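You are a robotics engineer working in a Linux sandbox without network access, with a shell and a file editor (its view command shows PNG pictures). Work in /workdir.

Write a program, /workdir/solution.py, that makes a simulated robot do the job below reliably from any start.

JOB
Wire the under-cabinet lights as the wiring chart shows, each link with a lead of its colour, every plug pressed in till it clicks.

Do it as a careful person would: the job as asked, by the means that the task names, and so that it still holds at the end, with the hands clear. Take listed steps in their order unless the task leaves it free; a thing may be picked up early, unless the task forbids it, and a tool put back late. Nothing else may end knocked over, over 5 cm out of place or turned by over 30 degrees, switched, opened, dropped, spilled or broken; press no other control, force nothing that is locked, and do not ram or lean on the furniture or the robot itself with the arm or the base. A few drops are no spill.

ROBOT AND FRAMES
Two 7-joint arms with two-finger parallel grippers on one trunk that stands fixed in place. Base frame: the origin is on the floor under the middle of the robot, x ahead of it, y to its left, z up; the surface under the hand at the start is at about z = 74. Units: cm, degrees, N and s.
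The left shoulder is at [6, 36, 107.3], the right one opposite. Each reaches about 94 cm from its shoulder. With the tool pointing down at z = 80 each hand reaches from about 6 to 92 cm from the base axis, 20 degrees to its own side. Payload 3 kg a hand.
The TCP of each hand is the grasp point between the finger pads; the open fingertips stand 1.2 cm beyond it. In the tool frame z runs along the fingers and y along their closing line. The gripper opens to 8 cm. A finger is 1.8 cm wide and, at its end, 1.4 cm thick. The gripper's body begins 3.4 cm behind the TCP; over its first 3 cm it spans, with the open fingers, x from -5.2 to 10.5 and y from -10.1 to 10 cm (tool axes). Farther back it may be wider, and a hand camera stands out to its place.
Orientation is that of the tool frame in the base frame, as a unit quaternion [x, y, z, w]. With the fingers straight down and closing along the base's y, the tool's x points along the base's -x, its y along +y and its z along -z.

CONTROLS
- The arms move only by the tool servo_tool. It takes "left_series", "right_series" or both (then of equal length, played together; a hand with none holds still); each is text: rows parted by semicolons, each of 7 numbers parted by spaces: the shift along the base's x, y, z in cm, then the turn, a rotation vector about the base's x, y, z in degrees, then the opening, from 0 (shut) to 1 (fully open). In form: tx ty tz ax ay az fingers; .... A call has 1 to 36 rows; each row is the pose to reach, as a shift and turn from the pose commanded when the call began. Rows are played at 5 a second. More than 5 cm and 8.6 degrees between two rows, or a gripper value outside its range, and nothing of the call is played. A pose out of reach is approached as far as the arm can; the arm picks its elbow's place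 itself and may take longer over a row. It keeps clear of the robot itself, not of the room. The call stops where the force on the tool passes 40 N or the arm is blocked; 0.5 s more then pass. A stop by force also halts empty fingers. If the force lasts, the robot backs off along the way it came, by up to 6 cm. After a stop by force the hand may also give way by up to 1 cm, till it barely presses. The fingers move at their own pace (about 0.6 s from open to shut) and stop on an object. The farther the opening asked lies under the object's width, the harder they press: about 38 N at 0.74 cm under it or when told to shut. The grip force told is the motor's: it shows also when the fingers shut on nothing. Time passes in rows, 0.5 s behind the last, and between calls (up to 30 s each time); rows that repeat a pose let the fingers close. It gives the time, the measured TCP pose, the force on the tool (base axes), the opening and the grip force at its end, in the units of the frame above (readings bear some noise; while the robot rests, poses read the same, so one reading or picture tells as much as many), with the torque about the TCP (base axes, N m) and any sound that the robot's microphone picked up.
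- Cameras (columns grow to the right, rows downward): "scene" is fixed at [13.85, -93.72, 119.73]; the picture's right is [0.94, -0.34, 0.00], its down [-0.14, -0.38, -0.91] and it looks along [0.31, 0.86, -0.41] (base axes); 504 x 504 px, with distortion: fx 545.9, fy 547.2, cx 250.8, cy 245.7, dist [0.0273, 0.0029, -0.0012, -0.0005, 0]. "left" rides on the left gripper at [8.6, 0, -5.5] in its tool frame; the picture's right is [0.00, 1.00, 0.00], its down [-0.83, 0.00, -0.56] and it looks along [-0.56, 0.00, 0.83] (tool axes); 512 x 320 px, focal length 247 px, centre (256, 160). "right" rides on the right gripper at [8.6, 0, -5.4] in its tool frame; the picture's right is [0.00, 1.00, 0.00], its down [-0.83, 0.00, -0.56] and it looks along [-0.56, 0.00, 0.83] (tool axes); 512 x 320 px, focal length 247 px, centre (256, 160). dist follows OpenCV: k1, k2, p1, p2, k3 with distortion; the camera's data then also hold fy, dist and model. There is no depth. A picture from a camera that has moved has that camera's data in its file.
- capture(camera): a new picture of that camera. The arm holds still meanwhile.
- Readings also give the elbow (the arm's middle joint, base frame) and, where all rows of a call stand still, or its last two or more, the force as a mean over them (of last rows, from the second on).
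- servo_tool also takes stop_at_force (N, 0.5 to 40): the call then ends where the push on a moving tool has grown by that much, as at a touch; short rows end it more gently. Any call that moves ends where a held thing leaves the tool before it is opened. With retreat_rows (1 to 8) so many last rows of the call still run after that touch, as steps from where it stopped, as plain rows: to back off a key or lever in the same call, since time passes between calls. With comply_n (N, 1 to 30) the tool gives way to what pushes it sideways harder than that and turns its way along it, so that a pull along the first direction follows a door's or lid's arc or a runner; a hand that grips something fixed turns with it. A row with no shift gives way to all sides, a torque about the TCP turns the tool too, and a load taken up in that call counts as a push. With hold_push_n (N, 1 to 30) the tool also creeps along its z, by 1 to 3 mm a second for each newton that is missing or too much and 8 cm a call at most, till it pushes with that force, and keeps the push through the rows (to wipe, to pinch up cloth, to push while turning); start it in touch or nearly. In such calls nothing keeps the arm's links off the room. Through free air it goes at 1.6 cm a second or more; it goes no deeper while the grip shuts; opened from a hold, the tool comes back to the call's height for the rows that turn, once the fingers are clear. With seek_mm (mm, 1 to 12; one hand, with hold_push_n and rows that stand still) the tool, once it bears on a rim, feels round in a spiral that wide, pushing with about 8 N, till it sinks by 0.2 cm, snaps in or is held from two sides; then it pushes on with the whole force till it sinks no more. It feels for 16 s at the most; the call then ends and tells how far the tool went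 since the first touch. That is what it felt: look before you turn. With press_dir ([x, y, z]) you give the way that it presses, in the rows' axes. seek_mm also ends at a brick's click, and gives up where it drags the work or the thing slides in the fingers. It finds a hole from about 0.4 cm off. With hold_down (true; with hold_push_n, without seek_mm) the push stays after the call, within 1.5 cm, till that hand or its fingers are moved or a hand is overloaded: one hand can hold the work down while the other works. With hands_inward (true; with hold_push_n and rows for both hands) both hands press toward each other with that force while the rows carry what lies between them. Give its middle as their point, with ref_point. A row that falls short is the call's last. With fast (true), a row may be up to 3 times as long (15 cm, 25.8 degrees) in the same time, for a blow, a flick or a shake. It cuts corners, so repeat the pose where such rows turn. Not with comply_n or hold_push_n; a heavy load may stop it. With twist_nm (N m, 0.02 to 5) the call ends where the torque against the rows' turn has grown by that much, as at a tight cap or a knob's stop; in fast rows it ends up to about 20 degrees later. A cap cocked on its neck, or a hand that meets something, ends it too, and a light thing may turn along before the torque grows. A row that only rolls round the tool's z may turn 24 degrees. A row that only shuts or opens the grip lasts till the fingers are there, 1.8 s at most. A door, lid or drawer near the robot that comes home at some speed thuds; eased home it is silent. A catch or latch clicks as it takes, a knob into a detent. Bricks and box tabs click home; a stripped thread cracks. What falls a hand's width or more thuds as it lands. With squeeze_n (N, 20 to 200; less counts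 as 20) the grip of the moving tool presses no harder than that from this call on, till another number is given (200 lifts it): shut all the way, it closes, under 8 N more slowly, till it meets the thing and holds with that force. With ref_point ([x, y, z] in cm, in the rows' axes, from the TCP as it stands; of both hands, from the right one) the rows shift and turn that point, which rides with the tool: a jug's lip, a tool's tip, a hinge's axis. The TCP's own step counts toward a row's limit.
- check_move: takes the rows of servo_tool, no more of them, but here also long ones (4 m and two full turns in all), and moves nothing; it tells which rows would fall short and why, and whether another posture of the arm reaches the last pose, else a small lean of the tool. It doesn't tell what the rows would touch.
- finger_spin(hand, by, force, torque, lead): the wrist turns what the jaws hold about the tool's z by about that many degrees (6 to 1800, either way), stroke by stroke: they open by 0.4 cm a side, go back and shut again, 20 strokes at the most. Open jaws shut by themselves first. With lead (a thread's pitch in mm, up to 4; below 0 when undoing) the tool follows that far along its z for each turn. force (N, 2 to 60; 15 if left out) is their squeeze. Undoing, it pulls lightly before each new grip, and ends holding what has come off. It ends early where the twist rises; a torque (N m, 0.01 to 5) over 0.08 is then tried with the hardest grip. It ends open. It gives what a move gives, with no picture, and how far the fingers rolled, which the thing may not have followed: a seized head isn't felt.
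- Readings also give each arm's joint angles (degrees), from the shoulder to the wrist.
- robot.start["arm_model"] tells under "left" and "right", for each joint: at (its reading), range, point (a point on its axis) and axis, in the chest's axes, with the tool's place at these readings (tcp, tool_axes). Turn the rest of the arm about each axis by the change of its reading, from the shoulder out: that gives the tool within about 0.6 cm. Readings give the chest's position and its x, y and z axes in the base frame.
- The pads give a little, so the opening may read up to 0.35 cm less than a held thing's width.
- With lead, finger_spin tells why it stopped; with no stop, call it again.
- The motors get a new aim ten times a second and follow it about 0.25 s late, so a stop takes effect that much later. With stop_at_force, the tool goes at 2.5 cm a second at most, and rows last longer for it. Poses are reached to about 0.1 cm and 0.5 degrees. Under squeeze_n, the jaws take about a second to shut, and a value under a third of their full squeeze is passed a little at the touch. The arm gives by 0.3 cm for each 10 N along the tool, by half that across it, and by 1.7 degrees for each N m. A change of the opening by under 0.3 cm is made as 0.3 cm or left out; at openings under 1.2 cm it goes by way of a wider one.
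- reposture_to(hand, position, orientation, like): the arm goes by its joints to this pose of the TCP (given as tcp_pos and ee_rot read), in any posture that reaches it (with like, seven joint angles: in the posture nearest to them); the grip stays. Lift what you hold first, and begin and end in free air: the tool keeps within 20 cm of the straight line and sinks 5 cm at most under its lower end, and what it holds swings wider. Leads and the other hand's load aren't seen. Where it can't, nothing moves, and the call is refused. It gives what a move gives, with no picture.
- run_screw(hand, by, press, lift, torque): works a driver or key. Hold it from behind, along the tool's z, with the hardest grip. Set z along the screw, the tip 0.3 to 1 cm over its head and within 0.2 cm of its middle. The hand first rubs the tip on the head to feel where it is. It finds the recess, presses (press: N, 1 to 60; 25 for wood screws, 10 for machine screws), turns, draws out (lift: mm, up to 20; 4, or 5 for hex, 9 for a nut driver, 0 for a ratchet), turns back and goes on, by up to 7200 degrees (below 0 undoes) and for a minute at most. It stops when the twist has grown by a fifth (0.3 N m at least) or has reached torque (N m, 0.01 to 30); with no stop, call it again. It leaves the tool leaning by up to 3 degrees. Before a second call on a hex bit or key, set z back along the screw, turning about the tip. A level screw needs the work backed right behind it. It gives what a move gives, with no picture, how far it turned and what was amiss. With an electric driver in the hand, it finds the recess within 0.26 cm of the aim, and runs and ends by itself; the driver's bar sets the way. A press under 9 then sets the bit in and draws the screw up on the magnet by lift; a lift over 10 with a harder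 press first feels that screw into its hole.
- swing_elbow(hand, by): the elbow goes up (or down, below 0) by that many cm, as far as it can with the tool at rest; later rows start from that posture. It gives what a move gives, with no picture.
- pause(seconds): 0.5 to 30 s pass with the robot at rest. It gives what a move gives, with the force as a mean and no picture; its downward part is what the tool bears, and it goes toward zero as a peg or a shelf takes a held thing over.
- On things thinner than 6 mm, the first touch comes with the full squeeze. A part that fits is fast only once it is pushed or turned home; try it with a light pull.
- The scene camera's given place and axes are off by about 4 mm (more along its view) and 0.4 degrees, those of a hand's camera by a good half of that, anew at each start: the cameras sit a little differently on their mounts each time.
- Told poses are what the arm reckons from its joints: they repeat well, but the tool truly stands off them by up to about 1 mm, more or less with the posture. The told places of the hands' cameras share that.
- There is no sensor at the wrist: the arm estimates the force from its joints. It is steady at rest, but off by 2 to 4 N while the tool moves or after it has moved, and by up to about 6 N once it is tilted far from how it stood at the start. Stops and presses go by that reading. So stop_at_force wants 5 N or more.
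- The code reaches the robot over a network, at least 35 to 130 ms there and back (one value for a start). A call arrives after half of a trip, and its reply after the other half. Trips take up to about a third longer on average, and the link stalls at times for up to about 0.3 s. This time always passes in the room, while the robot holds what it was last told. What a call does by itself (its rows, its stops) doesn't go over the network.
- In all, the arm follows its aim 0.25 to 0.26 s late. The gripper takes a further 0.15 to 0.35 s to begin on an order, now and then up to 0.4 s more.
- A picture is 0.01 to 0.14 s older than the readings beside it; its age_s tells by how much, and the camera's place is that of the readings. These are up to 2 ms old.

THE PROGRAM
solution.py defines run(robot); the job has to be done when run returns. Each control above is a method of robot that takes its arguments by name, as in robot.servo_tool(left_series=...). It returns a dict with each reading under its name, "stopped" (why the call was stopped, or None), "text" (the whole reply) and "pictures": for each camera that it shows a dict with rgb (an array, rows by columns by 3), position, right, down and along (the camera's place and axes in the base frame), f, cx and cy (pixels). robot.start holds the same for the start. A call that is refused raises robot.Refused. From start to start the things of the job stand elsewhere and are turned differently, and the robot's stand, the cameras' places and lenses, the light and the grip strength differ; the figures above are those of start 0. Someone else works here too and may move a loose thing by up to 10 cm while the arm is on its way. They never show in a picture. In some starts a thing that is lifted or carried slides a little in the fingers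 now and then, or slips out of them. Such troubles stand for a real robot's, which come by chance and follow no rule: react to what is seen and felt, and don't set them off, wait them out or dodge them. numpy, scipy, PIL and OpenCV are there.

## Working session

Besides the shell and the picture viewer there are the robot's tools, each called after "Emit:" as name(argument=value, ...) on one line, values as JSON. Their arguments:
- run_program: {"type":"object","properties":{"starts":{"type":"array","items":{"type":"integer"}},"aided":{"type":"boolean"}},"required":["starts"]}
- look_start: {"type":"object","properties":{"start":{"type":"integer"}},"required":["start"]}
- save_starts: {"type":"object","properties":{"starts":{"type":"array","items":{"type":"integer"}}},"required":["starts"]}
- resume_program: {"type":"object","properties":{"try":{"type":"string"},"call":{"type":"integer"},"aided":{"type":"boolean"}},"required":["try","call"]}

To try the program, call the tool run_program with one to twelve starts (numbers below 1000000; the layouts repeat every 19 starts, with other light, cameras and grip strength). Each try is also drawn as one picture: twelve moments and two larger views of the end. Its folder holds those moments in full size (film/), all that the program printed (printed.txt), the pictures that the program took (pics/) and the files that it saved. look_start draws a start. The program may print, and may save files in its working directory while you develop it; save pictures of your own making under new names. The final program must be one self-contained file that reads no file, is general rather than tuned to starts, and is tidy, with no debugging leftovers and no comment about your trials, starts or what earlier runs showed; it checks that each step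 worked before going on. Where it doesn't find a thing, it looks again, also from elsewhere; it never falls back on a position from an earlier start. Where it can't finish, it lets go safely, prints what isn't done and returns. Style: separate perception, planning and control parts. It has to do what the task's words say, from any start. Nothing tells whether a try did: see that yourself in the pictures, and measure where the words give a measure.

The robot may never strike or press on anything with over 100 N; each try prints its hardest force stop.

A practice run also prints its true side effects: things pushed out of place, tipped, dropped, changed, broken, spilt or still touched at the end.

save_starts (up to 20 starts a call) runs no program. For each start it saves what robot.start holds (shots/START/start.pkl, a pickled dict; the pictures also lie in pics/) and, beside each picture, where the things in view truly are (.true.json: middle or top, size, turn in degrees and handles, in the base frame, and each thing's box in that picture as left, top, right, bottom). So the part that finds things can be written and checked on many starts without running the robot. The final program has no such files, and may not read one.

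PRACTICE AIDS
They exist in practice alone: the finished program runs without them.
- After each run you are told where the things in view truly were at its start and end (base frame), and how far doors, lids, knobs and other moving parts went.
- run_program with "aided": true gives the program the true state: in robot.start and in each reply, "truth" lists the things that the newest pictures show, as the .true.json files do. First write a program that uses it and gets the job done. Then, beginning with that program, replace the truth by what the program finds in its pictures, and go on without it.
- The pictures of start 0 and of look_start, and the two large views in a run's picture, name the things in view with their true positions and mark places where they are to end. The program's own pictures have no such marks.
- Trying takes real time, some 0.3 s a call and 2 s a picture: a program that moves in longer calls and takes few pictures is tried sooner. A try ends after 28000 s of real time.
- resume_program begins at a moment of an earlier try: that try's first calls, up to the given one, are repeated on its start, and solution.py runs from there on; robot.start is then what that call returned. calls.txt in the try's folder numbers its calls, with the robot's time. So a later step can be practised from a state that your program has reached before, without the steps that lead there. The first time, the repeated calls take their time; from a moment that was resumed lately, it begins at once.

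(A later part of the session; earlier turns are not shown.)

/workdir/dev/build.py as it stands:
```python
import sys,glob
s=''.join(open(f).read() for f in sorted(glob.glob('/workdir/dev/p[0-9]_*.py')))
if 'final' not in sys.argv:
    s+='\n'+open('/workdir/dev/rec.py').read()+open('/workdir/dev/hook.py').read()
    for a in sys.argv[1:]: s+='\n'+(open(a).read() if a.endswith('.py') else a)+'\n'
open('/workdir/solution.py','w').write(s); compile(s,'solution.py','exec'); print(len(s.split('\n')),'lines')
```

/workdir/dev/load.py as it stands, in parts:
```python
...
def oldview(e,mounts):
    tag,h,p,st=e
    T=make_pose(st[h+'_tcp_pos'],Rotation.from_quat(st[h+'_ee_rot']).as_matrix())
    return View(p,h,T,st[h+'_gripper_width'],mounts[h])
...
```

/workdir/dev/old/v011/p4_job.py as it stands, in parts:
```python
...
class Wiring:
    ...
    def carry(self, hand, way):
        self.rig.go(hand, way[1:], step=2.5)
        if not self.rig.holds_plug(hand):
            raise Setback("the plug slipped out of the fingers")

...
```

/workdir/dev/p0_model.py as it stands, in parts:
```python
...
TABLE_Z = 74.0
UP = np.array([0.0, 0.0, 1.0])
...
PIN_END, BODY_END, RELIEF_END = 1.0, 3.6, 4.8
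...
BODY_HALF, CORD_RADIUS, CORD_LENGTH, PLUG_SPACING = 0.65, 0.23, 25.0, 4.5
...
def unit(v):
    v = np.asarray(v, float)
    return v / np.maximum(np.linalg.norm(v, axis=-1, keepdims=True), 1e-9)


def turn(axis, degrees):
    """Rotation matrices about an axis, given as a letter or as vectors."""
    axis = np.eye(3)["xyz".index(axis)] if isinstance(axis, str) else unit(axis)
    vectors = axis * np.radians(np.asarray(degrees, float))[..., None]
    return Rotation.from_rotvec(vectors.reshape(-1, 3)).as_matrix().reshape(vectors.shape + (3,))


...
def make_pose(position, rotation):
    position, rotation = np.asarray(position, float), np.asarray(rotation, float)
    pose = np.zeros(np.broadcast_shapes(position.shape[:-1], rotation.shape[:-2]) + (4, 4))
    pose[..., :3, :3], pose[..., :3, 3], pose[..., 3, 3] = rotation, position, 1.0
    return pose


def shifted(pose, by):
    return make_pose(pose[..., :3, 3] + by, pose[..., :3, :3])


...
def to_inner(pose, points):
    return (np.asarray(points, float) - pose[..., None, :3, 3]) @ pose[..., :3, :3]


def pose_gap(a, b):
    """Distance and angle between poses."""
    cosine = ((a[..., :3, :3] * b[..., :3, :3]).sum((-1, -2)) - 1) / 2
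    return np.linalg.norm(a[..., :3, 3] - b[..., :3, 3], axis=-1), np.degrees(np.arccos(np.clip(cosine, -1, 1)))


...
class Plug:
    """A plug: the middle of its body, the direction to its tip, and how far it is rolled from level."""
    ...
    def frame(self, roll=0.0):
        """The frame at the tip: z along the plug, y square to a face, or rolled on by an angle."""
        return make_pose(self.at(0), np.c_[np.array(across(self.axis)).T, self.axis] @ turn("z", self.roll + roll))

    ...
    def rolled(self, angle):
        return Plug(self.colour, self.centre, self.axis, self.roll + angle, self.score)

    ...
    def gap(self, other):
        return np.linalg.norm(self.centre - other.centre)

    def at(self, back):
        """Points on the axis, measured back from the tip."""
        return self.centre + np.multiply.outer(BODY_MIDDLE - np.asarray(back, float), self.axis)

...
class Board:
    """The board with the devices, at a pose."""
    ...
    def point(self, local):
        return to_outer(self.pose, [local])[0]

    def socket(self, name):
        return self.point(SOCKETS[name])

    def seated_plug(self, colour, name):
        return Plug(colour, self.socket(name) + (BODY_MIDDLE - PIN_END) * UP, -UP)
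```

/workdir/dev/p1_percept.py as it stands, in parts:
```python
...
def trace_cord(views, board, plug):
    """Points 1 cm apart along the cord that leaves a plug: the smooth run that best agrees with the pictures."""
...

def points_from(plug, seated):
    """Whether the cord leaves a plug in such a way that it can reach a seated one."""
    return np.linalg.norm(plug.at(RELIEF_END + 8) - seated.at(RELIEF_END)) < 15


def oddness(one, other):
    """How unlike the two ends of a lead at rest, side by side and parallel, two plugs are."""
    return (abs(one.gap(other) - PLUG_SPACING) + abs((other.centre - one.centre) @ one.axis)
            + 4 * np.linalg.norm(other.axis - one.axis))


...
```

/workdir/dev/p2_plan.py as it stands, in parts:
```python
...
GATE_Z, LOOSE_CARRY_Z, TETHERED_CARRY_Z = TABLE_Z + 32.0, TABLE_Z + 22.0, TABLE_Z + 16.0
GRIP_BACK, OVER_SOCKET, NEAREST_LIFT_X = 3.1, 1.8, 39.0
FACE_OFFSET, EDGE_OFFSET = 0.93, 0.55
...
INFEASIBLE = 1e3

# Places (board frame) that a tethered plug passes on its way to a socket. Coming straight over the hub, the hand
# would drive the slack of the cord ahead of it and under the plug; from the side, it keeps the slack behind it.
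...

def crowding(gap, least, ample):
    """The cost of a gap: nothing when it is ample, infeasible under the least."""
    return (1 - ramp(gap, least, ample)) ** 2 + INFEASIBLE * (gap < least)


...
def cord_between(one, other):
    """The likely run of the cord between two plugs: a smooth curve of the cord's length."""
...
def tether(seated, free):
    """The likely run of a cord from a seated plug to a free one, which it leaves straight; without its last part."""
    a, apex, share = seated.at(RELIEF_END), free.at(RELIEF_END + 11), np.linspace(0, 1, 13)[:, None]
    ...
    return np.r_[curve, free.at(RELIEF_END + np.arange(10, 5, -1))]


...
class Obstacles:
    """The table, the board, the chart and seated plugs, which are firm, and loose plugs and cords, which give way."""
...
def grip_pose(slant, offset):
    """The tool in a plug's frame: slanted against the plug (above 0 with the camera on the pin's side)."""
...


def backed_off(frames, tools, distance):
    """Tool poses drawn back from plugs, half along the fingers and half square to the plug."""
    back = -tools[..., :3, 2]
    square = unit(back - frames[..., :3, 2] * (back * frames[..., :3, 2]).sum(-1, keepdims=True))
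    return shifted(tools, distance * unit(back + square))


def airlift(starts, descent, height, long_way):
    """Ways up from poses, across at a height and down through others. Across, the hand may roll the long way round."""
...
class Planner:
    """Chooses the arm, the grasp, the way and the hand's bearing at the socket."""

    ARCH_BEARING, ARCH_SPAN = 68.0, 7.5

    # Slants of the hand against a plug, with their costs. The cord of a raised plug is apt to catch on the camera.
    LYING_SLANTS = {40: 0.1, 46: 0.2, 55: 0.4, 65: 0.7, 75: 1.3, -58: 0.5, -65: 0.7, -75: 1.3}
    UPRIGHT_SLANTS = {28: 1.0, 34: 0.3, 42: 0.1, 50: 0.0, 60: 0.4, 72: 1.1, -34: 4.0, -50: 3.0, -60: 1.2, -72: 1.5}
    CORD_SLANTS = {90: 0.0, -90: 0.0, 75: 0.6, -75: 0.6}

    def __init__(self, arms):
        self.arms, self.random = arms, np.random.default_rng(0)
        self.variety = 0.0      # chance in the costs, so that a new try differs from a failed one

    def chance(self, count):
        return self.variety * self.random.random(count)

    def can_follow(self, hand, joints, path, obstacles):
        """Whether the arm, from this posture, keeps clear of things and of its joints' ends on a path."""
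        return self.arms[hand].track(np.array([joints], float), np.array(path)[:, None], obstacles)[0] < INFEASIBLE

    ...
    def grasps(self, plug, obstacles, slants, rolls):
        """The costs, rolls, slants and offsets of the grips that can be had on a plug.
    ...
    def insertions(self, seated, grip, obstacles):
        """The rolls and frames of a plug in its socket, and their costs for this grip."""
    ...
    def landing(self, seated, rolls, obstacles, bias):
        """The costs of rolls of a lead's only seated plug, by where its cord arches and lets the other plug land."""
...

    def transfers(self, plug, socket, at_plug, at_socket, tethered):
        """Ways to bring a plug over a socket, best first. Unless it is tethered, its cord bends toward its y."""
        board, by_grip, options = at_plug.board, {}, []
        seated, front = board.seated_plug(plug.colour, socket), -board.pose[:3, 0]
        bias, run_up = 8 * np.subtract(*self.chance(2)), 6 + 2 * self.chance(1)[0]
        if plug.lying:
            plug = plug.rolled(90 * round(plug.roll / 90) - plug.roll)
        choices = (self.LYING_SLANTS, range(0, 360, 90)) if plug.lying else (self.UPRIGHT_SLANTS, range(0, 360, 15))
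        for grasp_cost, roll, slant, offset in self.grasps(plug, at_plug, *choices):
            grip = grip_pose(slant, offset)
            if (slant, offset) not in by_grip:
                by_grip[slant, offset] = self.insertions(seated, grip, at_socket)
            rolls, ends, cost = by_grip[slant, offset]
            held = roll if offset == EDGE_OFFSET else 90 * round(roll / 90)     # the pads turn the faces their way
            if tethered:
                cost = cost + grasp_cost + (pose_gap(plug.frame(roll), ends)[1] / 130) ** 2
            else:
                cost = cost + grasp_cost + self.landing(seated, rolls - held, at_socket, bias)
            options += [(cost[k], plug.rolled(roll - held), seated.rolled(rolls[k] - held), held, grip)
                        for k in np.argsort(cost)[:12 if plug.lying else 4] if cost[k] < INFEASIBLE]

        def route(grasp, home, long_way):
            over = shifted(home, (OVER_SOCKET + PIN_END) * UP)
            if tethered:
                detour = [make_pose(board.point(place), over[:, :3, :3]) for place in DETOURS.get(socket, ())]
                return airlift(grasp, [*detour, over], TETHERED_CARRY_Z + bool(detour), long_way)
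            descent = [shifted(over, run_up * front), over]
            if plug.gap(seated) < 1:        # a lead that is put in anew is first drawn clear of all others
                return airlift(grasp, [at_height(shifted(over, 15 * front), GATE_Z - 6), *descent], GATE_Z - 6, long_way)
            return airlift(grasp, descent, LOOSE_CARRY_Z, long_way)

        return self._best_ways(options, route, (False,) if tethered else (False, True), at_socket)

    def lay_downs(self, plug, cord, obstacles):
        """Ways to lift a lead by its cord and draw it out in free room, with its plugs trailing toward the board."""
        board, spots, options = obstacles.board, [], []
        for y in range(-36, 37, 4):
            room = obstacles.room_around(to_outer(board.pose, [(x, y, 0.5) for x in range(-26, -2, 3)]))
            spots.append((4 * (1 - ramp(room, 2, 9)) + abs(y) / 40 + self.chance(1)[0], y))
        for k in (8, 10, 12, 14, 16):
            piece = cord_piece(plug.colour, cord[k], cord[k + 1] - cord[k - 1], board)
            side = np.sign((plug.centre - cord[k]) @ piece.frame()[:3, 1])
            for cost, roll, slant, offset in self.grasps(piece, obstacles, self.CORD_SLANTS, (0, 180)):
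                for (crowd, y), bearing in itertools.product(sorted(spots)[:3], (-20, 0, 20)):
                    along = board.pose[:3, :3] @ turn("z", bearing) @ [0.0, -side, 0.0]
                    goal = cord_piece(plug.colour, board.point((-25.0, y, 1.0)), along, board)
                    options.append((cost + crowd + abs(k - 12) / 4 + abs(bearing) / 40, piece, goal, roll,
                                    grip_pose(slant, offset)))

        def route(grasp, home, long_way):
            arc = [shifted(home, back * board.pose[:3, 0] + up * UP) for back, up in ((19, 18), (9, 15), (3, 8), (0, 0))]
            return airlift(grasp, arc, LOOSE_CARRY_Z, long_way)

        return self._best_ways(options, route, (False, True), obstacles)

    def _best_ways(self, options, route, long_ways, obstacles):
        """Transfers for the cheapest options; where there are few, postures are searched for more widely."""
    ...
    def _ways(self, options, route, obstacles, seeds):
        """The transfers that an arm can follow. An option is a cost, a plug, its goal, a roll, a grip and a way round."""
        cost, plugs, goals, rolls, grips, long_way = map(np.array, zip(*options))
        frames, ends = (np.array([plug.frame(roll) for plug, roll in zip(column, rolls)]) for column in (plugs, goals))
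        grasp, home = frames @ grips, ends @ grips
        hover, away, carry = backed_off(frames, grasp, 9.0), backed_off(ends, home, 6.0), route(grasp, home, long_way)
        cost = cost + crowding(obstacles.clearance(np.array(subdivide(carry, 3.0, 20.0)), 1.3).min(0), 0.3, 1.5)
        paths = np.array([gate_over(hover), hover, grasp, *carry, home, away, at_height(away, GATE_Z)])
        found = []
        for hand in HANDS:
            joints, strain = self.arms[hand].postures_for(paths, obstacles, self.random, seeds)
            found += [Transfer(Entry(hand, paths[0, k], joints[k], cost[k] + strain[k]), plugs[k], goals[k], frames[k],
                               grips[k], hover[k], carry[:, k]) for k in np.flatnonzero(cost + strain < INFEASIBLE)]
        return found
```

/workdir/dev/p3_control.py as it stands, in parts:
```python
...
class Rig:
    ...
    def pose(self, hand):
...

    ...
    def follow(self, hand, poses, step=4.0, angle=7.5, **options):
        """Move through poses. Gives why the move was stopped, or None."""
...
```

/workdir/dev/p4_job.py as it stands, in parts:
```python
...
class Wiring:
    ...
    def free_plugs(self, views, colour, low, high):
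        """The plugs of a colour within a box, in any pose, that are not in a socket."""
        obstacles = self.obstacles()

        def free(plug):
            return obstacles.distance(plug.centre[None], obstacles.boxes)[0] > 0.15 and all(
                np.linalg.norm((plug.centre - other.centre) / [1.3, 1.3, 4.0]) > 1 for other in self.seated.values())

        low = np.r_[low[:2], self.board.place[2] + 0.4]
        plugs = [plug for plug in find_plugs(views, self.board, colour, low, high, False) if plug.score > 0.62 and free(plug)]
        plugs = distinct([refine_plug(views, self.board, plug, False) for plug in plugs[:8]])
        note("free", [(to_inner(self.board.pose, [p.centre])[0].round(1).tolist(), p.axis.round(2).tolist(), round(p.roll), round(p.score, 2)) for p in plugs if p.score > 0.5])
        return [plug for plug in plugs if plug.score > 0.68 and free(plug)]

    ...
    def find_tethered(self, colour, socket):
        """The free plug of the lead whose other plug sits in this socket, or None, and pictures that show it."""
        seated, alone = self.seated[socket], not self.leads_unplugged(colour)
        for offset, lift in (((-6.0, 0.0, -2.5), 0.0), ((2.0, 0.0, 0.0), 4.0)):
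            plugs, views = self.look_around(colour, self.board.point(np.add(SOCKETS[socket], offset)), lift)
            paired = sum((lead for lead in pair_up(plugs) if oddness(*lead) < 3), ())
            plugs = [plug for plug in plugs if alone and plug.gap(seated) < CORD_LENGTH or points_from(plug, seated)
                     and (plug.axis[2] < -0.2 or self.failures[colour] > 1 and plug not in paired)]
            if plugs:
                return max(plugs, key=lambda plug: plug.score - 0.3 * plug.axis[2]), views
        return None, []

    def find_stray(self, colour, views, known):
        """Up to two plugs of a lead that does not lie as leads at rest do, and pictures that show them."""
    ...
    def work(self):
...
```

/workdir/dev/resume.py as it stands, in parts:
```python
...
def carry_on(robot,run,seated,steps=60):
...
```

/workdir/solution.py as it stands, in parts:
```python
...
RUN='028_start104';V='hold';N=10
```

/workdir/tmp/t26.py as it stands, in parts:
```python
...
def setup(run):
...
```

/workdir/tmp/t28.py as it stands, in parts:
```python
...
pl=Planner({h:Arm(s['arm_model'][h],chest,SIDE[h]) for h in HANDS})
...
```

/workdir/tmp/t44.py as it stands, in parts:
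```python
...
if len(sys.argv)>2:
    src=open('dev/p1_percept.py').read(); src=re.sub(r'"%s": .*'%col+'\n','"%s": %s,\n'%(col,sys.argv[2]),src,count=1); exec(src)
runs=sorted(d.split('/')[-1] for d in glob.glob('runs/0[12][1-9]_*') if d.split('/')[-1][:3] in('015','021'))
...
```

View /workdir/tmp/v.png

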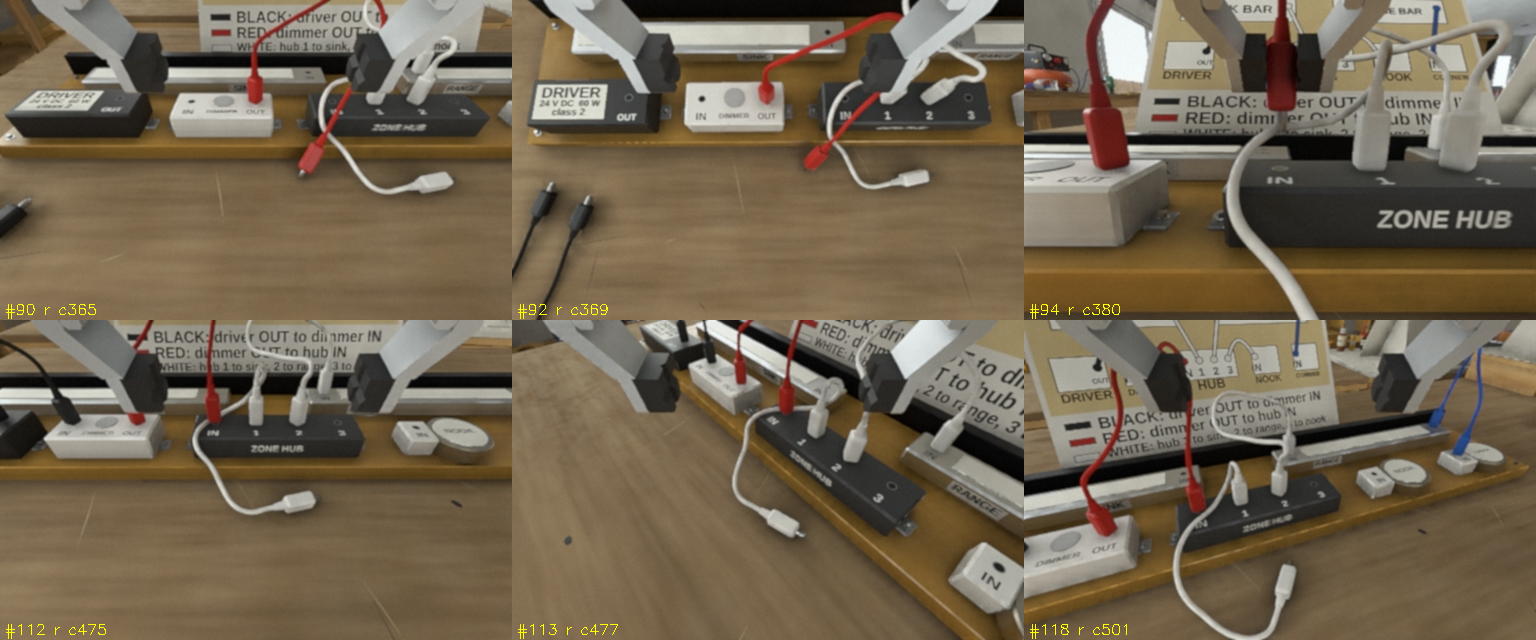

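```bash
cd /workdir && python - <<'EOF'
p='dev/p2_plan.py'; s=open(p).read()
a=s.index('# Places (board frame) that a tethered plug'); b=s.index('def crowding')
s=s[:a]+'''# Places (board frame) that a tethered plug from the hub's far side passes on its way to a socket. Coming straight over
# the hub, the hand would drive the cord's slack ahead of it and under the plug; from the side, it keeps it behind.
DETOURS = {
    "sink IN": ((0.9, -4.4, 17.0), (10.9, -3.4, 17.0), (10.9, 6.9, 16.0)),
    "range IN": ((0.9, 3.5, 17.0), (10.9, 2.5, 17.0), (10.9, -6.9, 16.0)),
}


'''+s[b:]
s=s.replace('''def backed_off(frames''','''def leaning(grip, lean):
    """A grip with its plug leant about the tip, so that the hand stands more upright."""
    return make_pose(np.zeros(3), turn("y", lean * np.sign(grip[0, 3]))) @ grip


def backed_off(frames''',1)
a=s.index('    def transfers(self'); b=s.index('    def lay_downs')
s=s[:a]+'''    def transfers(self, plug, socket, at_plug, at_socket, tethered):
        """Ways to bring a plug over a socket, best first. Unless it is tethered, its cord bends toward its y."""
        board, by_grip, options = at_plug.board, {}, []
        seated, bias = board.seated_plug(plug.colour, socket), 8 * np.subtract(*self.chance(2))
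        if plug.lying:
            plug = plug.rolled(90 * round(plug.roll / 90) - plug.roll)
        choices = (self.LYING_SLANTS, range(0, 360, 90)) if plug.lying else (self.UPRIGHT_SLANTS, range(0, 360, 15))
        for (grasp_cost, roll, slant, offset), lean in itertools.product(self.grasps(plug, at_plug, *choices),
                                                                         self.LEANS if tethered else [0]):
            grip = grip_pose(slant, offset)
            if (slant, offset, lean) not in by_grip:
                by_grip[slant, offset, lean] = self.insertions(seated, leaning(grip, lean), at_socket)
            rolls, ends, cost = by_grip[slant, offset, lean]
            held = roll if offset == EDGE_OFFSET else 90 * round(roll / 90)     # the pads turn the faces their way
            if tethered:
                cost = cost + grasp_cost + self.LEANS[lean] + (pose_gap(plug.frame(roll), ends)[1] / 130) ** 2
            else:
                cost = cost + grasp_cost + self.landing(seated, rolls - held, at_socket, bias)
            options += [(cost[k], plug.rolled(roll - held), seated.rolled(rolls[k] - held), held, grip, leaning(grip, lean))
                        for k in np.argsort(cost)[:12 if plug.lying else 4] if cost[k] < INFEASIBLE]
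        route = self.tethered_route(plug, socket, board) if tethered else self.loose_route(board)
        return self._best_ways(options, route, (False,) if tethered else (False, True), at_socket)

    def loose_route(self, board):
        """High enough for the other plug to hang free, down before the board, and in to the socket."""
        run_up = (6 + 2 * self.chance(1)[0]) * board.pose[:3, 0]

        def route(grasp, home, long_way):
            over = shifted(home, (OVER_SOCKET + PIN_END) * UP)
            return airlift(grasp, [shifted(over, -run_up), over], LOOSE_CARRY_Z, long_way)

        return route

    @staticmethod
    def tethered_route(plug, socket, board):
        """No higher than the cord allows, and round the plug's seated mate where it would have to pass over it."""
        detour, y = DETOURS.get(socket, ()), to_inner(board.pose, [plug.centre])[0, 1]
        if detour and abs(y - detour[0][1]) > abs(y - detour[-1][1]):
            detour = ()

        def route(grasp, home, long_way):
            over = shifted(home, (OVER_SOCKET + PIN_END) * UP)
            descent = [make_pose(board.point(place), over[:, :3, :3]) for place in detour] + [over]
            return airlift(grasp, descent, max(TETHERED_CARRY_Z, descent[0][:, 2, 3].max()), long_way)

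        return route

'''+s[b:]
s=s.replace('''    CORD_SLANTS = {90: 0.0, -90: 0.0, 75: 0.6, -75: 0.6}
''','''    CORD_SLANTS = {90: 0.0, -90: 0.0, 75: 0.6, -75: 0.6}

    # Leans of a tethered plug as it meets its socket, with their costs: in the back row the hand has to stand steeply.
    LEANS = {0: 0.0, 8: 1.2}
''',1)
s=s.replace('''                    options.append((cost + crowd + abs(k - 12) / 4 + abs(bearing) / 40, piece, goal, roll,
                                    grip_pose(slant, offset)))''','''                    options.append((cost + crowd + abs(k - 12) / 4 + abs(bearing) / 40, piece, goal, roll, grip, grip))''',1)
s=s.replace('''                for (crowd, y), bearing in itertools.product(sorted(spots)[:3], (-20, 0, 20)):''','''                grip = grip_pose(slant, offset)
                for (crowd, y), bearing in itertools.product(sorted(spots)[:3], (-20, 0, 20)):''',1)
s=s.replace('''        """The transfers that an arm can follow. An option is a cost, a plug, its goal, a roll, a grip and a way round."""
        cost, plugs, goals, rolls, grips, long_way = map(np.array, zip(*options))''','''        """The transfers that an arm can follow.

        An option is a cost, a plug, its goal, a roll, the tool in the frames of those two, and a way round.
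        """
        cost, plugs, goals, rolls, grips, last_grips, long_way = map(np.array, zip(*options))''',1)
s=s.replace("grasp, home = frames @ grips, ends @ grips","grasp, home = frames @ grips, ends @ last_grips",1)
open(p,'w').write(s)
EOF
cat > tmp/t50.py <<'EOF'
exec(open('/workdir/tmp/t28.py').read().split("if __name__")[0])
def desc(x):
    e=x.carry[-1]; ax=(e@np.linalg.inv(x.grip))[:3,2]
    return '%s %.1f s%d lean%d n%d'%(x.entry.hand[0],x.entry.cost,round(np.degrees(np.arctan2(-x.grip[0, 2], x.grip[2, 2]))),round(np.degrees(np.arccos(min(1,-ax[2])))),len(x.carry))
def show(tag,T,t): print(tag,len(T),'%.1fs'%(time.time()-t),[desc(x) for x in T[:3]],flush=True)
for bx,by in ((50,6),(65,1)):
  b=Board(bx,by,74,0)
  seated={n:b.seated_plug('white',n) for n in ('hub 2','range IN','hub 1')}
  cords=[cord_between(seated['hub 2'],seated['range IN'])]
  for c,a,r in (([-2.5,-3.5,1.4],[-0.61, 0.5, -0.61],53),([-2.9,-3.6,1.6],[-.61,.5,-.62],50),([-1.3,-3.3,1.5],[-0.53, 0.63, -0.57], 14),([-0.9, -1.7, 1.6], [-0.26, 0.75, -0.6], 32),
     ([-1.3,-2.8,.65],[.36,-.93,0],0),([-2.2,-3.5,.65],[.38,-.92,0],0),([-3.7,-2.2,.65],[.28,-.96,0],0),([-6.8,1.6,.65],[.47,-.88,0],0),([-8.4,2.7,.65],[.15,-.99,0],0),([-8,0,.65],[-1,0,0],0),([-6,-4,.65],[-.7,.7,0],0),([-6,4,.65],[-.7,-.7,0],0),([-5,4,.65],[0,1,0],0)):
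    f=Plug('white',b.point(c),unit(a),r); t=time.time()
    show((bx,c,a),pl.transfers(f,'sink IN',Obstacles(b,seated.values(),[],cords+[tether(seated['hub 1'],f)]),Obstacles(b,seated.values(),[],cords),True),t)
EOF
python tmp/t50.py; python tmp/t28.py
```

```text
(50, [-2.5, -3.5, 1.4], [-0.61, 0.5, -0.61]) 16 1.8s ['l 3.7 s42 lean8 n12', 'r 3.7 s42 lean8 n12', 'l 3.8 s42 lean8 n12']
(50, [-2.9, -3.6, 1.6], [-0.61, 0.5, -0.62]) 59 2.7s ['r 2.6 s34 lean0 n12', 'l 2.7 s42 lean8 n12', 'l 2.8 s42 lean8 n12']
(50, [-1.3, -3.3, 1.5], [-0.53, 0.63, -0.57]) 0 0.6s []
(50, [-0.9, -1.7, 1.6], [-0.26, 0.75, -0.6]) 0 0.6s []
(50, [-1.3, -2.8, 0.65], [0.36, -0.93, 0]) 0 0.1s []
(50, [-2.2, -3.5, 0.65], [0.38, -0.92, 0]) 0 0.1s []
(50, [-3.7, -2.2, 0.65], [0.28, -0.96, 0]) 0 0.1s []
(50, [-6.8, 1.6, 0.65], [0.47, -0.88, 0]) 16 1.3s ['r 5.2 s40 lean8 n9', 'r 5.5 s40 lean8 n9', 'r 5.5 s40 lean8 n9']
(50, [-8.4, 2.7, 0.65], [0.15, -0.99, 0]) 4 1.0s ['r 8.2 s-58 lean8 n9', 'r 8.2 s-58 lean8 n9', 'r 8.4 s-58 lean8 n9']
(50, [-8, 0, 0.65], [-1, 0, 0]) 0 0.2s []
(50, [-6, -4, 0.65], [-0.7, 0.7, 0]) 0 0.1s []
(50, [-6, 4, 0.65], [-0.7, -0.7, 0]) 0 0.1s []
(50, [-5, 4, 0.65], [0, 1, 0]) 0 0.1s []
(65, [-2.5, -3.5, 1.4], [-0.61, 0.5, -0.61]) 10 1.6s ['r 3.5 s42 lean8 n12', 'l 3.6 s42 lean8 n12', 'l 3.7 s42 lean8 n12']
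(65, [-2.9, -3.6, 1.6], [-0.61, 0.5, -0.62]) 55 2.6s ['r 2.5 s42 lean8 n12', 'r 2.5 s34 lean0 n12', 'l 2.6 s34 lean0 n12']
(65, [-1.3, -3.3, 1.5], [-0.53, 0.63, -0.57]) 0 0.6s []
(65, [-0.9, -1.7, 1.6], [-0.26, 0.75, -0.6]) 0 0.6s []
(65, [-1.3, -2.8, 0.65], [0.36, -0.93, 0]) 0 0.1s []
(65, [-2.2, -3.5, 0.65], [0.38, -0.92, 0]) 0 0.1s []
(65, [-3.7, -2.2, 0.65], [0.28, -0.96, 0]) 0 0.1s []
(65, [-6.8, 1.6, 0.65], [0.47, -0.88, 0]) 16 1.1s ['r 5.3 s40 lean8 n9', 'r 5.6 s40 lean8 n9', 'r 5.6 s40 lean8 n9']
(65, [-8.4, 2.7, 0.65], [0.15, -0.99, 0]) 3 0.9s ['l 9.3 s-58 lean8 n9', 'l 9.5 s-58 lean8 n9', 'l 9.6 s-58 lean8 n9']
(65, [-8, 0, 0.65], [-1, 0, 0]) 0 0.2s []
(65, [-6, -4, 0.65], [-0.7, 0.7, 0]) 0 0.1s []
(65, [-6, 4, 0.65], [-0.7, -0.7, 0]) 0 0.1s []
(65, [-5, 4, 0.65], [0, 1, 0]) 0 0.1s []
range IN [] 1 35: -- | 45: 61 2.6 s42 | 55: 59 2.6 s42 | 65: 59 2.6 s42 | 75: 58 2.6 s42 | 90: 67 2.7 s42
range IN [] -1 35: -- | 45: 63 2.6 s42 | 55: 62 2.6 s42 | 65: 61 2.6 s42 | 75: 63 2.7 s42 | 90: 64 2.8 s42
sink IN [0] 1 35: -- | 45: 61 2.9 s42 | 55: 66 2.9 s42 | 65: 65 2.9 s42 | 75: 67 2.9 s42 | 90: 67 2.9 s42
sink IN [0] -1 35: -- | 45: 62 2.9 s42 | 55: 61 2.9 s42 | 65: 61 2.9 s42 | 75: 58 2.9 s42 | 90: 67 2.9 s42
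sink IN [0, 3] 1 35: -- | 45: 40 3.6 s42 | 55: 45 3.5 s42 | 65: 45 3.6 s42 | 75: 60 3.6 s42 | 90: 59 3.7 s42
sink IN [0, 3] -1 35: -- | 45: 55 3.6 s42 | 55: 55 3.6 s42 | 65: 56 3.5 s42 | 75: 55 3.5 s42 | 90: 57 3.5 s42
range IN [3] 1 35: -- | 45: 31 3.3 s42 | 55: 55 2.7 s42 | 65: 59 2.7 s42 | 75: 59 2.6 s42 | 90: 67 2.7 s42
range IN [3] -1 35: -- | 45: 62 2.6 s42 | 55: 62 2.6 s42 | 65: 61 2.6 s42 | 75: 62 2.7 s42 | 90: 64 2.8 s42
range OUT [0, 1, 2] 1 35: -- | 45: 35 1.5 s50 | 55: 33 1.5 s50 | 65: 37 1.3 s50 | 75: 35 1.3 s50 | 90: 32 1.3 s50
range OUT [0, 1, 2] -1 35: -- | 45: 36 1.8 s50 | 55: 35 1.8 s42 | 65: 33 1.8 s50 | 75: 32 1.8 s50 | 90: 27 2.3 s42
```

```bash
cd /workdir && cat > tmp/t51.py <<'EOF'
exec(open('/workdir/tmp/t26.py').read().split("if __name__")[0])
import collections
first=[];second=[]
for f in sorted(glob.glob('runs/028_*/trace.txt')+glob.glob('runs/021_*/trace.txt')):
    for l in open(f):
        if l.startswith('====='): col=l.split("'")[1]
        if l.startswith('free'):
            F=eval(l[5:]); up=[x for x in F if x[1][2]<-.2 and x[0][2]<4.5 and x[0][0]<1]
            if up: first.append((round(up[0][3],2),col,f[5:17]))
            second+=[(x[3],col,x[0],f[5:17]) for x in F if x[0][2]>3 and x not in up[:1] and x[3]>.66]
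print(sorted(first)[:12]); print(sorted(second)[::-1][:14])
for run,lasts in (('028_start104',(42,53,64,75,114,125,140,144,150,165,180)),('028_start86',()),('028_start105',(15,22,34))):
    if not lasts: continue
    b,M,L=setup(run); cap=0
    for l in open(f'runs/{run}/trace.txt'):
        if l.startswith('====='): sock=l.split("'")[3]
        c=re.search(r'capture \w+ #(\d+)',l)
        if c: cap=int(c[1])
        if l.startswith('free') and cap in lasts:
            V=[oldview(e,M) for e in L[cap-3:cap+1]]; S=b.seated_plug('white',sock)
            for f in eval(l[5:]):
                if f[3]>.68:
                    p=Plug('white',b.point(f[0]),unit(f[1]),f[2]); t=time.time(); C=trace_cord(V,b,p)
                    print(run,cap,f[0],f[3],points_from(p,S),'min d %.1f'%np.linalg.norm(C-S.at(RELIEF_END),axis=1).min(),'max z %.1f'%(C[:,2].max()-74),'%.1fs'%(time.time()-t))
EOF
python tmp/t51.py
```

```text
[(0.63, 'blue', '021_start76/'), (0.67, 'blue', '021_start76/'), (0.71, 'blue', '021_start84/'), (0.72, 'blue', '021_start83/'), (0.74, 'blue', '021_start85/'), (0.79, 'black', '021_start76/'), (0.82, 'white', '021_start83/'), (0.83, 'white', '021_start76/'), (0.83, 'white', '021_start85/'), (0.84, 'blue', '021_start81/'), (0.85, 'black', '021_start83/'), (0.85, 'white', '021_start90/')]
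[(0.87, 'white', [3.8, 1.8, 5.9], '028_start101'), (0.83, 'white', [-12.1, -20.7, 4.6], '028_start98/'), (0.8, 'white', [-1.0, -4.7, 10.0], '021_start92/'), (0.79, 'white', [3.8, 1.7, 6.1], '028_start103'), (0.79, 'white', [3.6, 1.7, 6.3], '028_start110'), (0.77, 'white', [3.8, 1.6, 6.2], '021_start93/'), (0.77, 'white', [3.7, 1.7, 6.3], '028_start102'), (0.75, 'white', [3.7, 1.5, 6.5], '021_start81/'), (0.74, 'white', [0.1, 5.1, 9.0], '028_start98/'), (0.72, 'white', [0.2, -4.4, 9.6], '021_start79/'), (0.71, 'white', [3.7, -2.6, 6.1], '028_start102'), (0.7, 'white', [9.3, 16.6, 12.5], '028_start104'), (0.7, 'white', [3.8, -2.4, 6.4], '028_start95/'), (0.7, 'white', [-4.7, -8.5, 8.1], '021_start86/')]
028_start104 42 [-1.3, -2.8, 0.9] 0.99 True min d 2.3 max z 7.8 0.3s
028_start104 53 [-1.2, -1.0, 0.7] 0.99 True min d 2.5 max z 7.5 0.3s
028_start104 64 [-1.4, -2.0, 0.7] 0.99 True min d 2.4 max z 7.0 0.2s
028_start104 75 [-2.2, -3.5, 0.7] 0.99 True min d 2.0 max z 7.2 0.3s
028_start104 114 [-3.7, -2.2, 0.8] 0.99 True min d 2.7 max z 6.5 0.3s
028_start104 125 [-4.0, -0.3, 0.7] 0.99 False min d 3.8 max z 5.0 0.2s
028_start104 140 [-6.8, 1.6, 0.7] 0.99 False min d 3.7 max z 5.0 0.3s
028_start104 144 [-6.9, 1.7, 0.7] 0.99 False min d 3.4 max z 5.4 0.3s
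028_start104 144 [9.3, 16.6, 12.5] 0.7 True min d 14.0 max z 12.0 0.2s
028_start104 150 [-6.9, 1.5, 0.8] 0.99 False min d 3.3 max z 5.4 0.3s
028_start104 165 [-8.4, 2.7, 0.6] 0.99 False min d 3.8 max z 5.1 0.3s
028_start104 180 [-7.2, 2.7, 0.6] 0.99 False min d 3.8 max z 5.0 0.3s
028_start105 15 [-4.0, -11.9, 0.8] 0.99 False min d 15.7 max z 2.1 0.2s
028_start105 15 [-3.7, -7.4, 0.9] 0.99 False min d 13.3 max z 2.1 0.2s
028_start105 15 [-4.3, 2.6, 1.8] 0.95 True min d 10.1 max z 7.6 0.2s
028_start105 22 [-4.1, -12.5, 0.7] 0.99 False min d 16.1 max z 2.1 0.2s
028_start105 22 [-3.6, -8.0, 0.7] 0.99 False min d 13.5 max z 2.2 0.2s
028_start105 22 [-1.0, 3.4, 1.6] 0.96 True min d 2.6 max z 7.5 0.2s
028_start105 34 [-2.7, -2.9, 1.6] 0.99 True min d 9.0 max z 6.5 0.2s
028_start105 34 [-3.6, -8.0, 0.6] 0.99 False min d 15.6 max z 2.0 0.2s
028_start105 34 [-4.0, -12.3, 0.7] 0.95 False min d 18.5 max z 2.0 0.2s
```

```bash
cd /workdir && python - <<'EOF'
p='dev/p1_percept.py'; s=open(p).read()
a=s.index('def points_from'); b=s.index('def oddness')
s=s[:a]+'''def credit(plug):
    """How far a plug that was found is to be believed; high in the air it is more likely a bend of a cord."""
    return plug.score - 0.02 * (plug.centre[2] - TABLE_Z)


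def hangs_on(views, board, plug, seated):
    """Whether a plug belongs to a seated one: its cord rises toward that one, or is seen to run there."""
    top = seated.at(RELIEF_END)
    return (plug.axis[2] < -0.2 and np.linalg.norm(plug.at(RELIEF_END + 8) - top) < 15
            or plug.score > 0.8 and np.linalg.norm(trace_cord(views, board, plug) - top, axis=1).min() < 5.5)


'''+s[b:]
open(p,'w').write(s)
p='dev/p4_job.py'; s=open(p).read()
a=s.index('            paired = sum('); b=s.index('        return None, []\n\n    def find_stray')
s=s[:a]+'''            for plug in sorted(plugs, key=credit, reverse=True):
                if alone and plug.gap(seated) < CORD_LENGTH or hangs_on(views, self.board, plug, seated):
                    return plug, views
'''+s[b:]
s=s.replace("return [plug for plug in plugs if plug.score > 0.68 and free(plug)]","return [plug for plug in plugs if credit(plug) > 0.67 and free(plug)]",1)
open(p,'w').write(s)
EOF
grep -n "points_from" dev/p?_*.py; cat > tmp/e30.py <<'EOF'
def _run(robot):
    w=carry_on(robot,RUN,SEATED,STEPS); w.failures['white']=FAIL; w.work()
EOF
python dev/build.py dev/resume.py tmp/e30.py "RUN='028_start104';SEATED=[('white','hub 2',(-.77,-.64)),('white','range IN',(0,1)),('white','hub 1',(-.87,-.5))];STEPS=6;FAIL=2"; grep -E "^  (15[5-9]) " runs/028_start104/trace.txt | cut -c1-150
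```

```text
1742 lines
  155 capture right #36
  156 servo_tool {'right_series': '7 rows'} t=377/656 [47.44, 29.42, 95.18] w 7.96 F [-1.1, -0.8, 0.0] q [-88, -73, 106, 57, 62, 84, 64] 
  157 capture right #37
  158 servo_tool {'right_series': '7 rows'} t=380/658 [44.33, 4.99, 93.15] w 7.96 F [-1.3, 0.4, 0.4] q [-50, -57, 97, 130, 73, 48, -16] 
  159 capture right #38
```

```bash
cd /workdir && ls && ls dev dev/old tmp | head -150 && wc -l dev/*.py solution.py
```

```text
dev
pics
runs
shots
solution.py
start0
tmp
dev:
base0.py
build.py
hook.py
land.py
load.py
old
p0_model.py
p1_percept.py
p2_plan.py
p3_control.py
p4_job.py
rec.py
resume.py
st.py
tr.py
vs.py
vu.py
vv.py

dev/old:
p0_model.py
p1_percept.py
p2_plan.py
p3_control.py
p4_job.py
v010
v011
v015
v021
v028

tmp:
a.txt
b.txt
ch.py
ch2.py
col.py
colours.pkl
e1.py
e2.py
e22.py
e23.py
e24.py
e25.py
e26.py
e27.py
e29.py
e3.py
e30.py
fake.py
first19.pkl
first20.pkl
first22.pkl
first23.pkl
first25.pkl
first29.pkl
first30.pkl
first31.pkl
first32.pkl
first33.pkl
first34.pkl
first35.pkl
first36.pkl
first37.pkl
geo.py
geo2.py
hc0.png
hc1.png
hc2.png
m.py
m2.py
o1.txt
o2.txt
ortho.py
roll.py
sc0.png
sc1.png
sc2.png
sc3.png
sv.py
t1.py
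t10.py
t11.py
t12.py
t13.py
t14.py
t15.py
t16.py
t17.py
t18.py
t19.py
t2.py
t20.py
t21.py
t22.py
t23.py
t24.py
t25.py
t26.py
t27.py
t28.py
t29.py
t3.py
t30.py
t31.py
t32.py
t33.py
t34.py
t35.py
t4.py
t40.py
t41.py
t42.py
t43.py
t44.py
t45.py
t46.py
t47.py
t48.py
t49.py
t5.py
t50.py
t51.py
t6.py
t7.py
t8.py
t9.py
teth.pkl
tri.py
v.png
v1.png
v2.png
    56 dev/base0.py
     6 dev/build.py
    16 dev/hook.py
    19 dev/land.py
    27 dev/load.py
   243 dev/p0_model.py
   418 dev/p1_percept.py
   449 dev/p2_plan.py
   116 dev/p3_control.py
   438 dev/p4_job.py
    36 dev/rec.py
    16 dev/resume.py
    30 dev/st.py
    15 dev/tr.py
    11 dev/vs.py
    23 dev/vu.py
     8 dev/vv.py
  1741 solution.py
  3668 total
```

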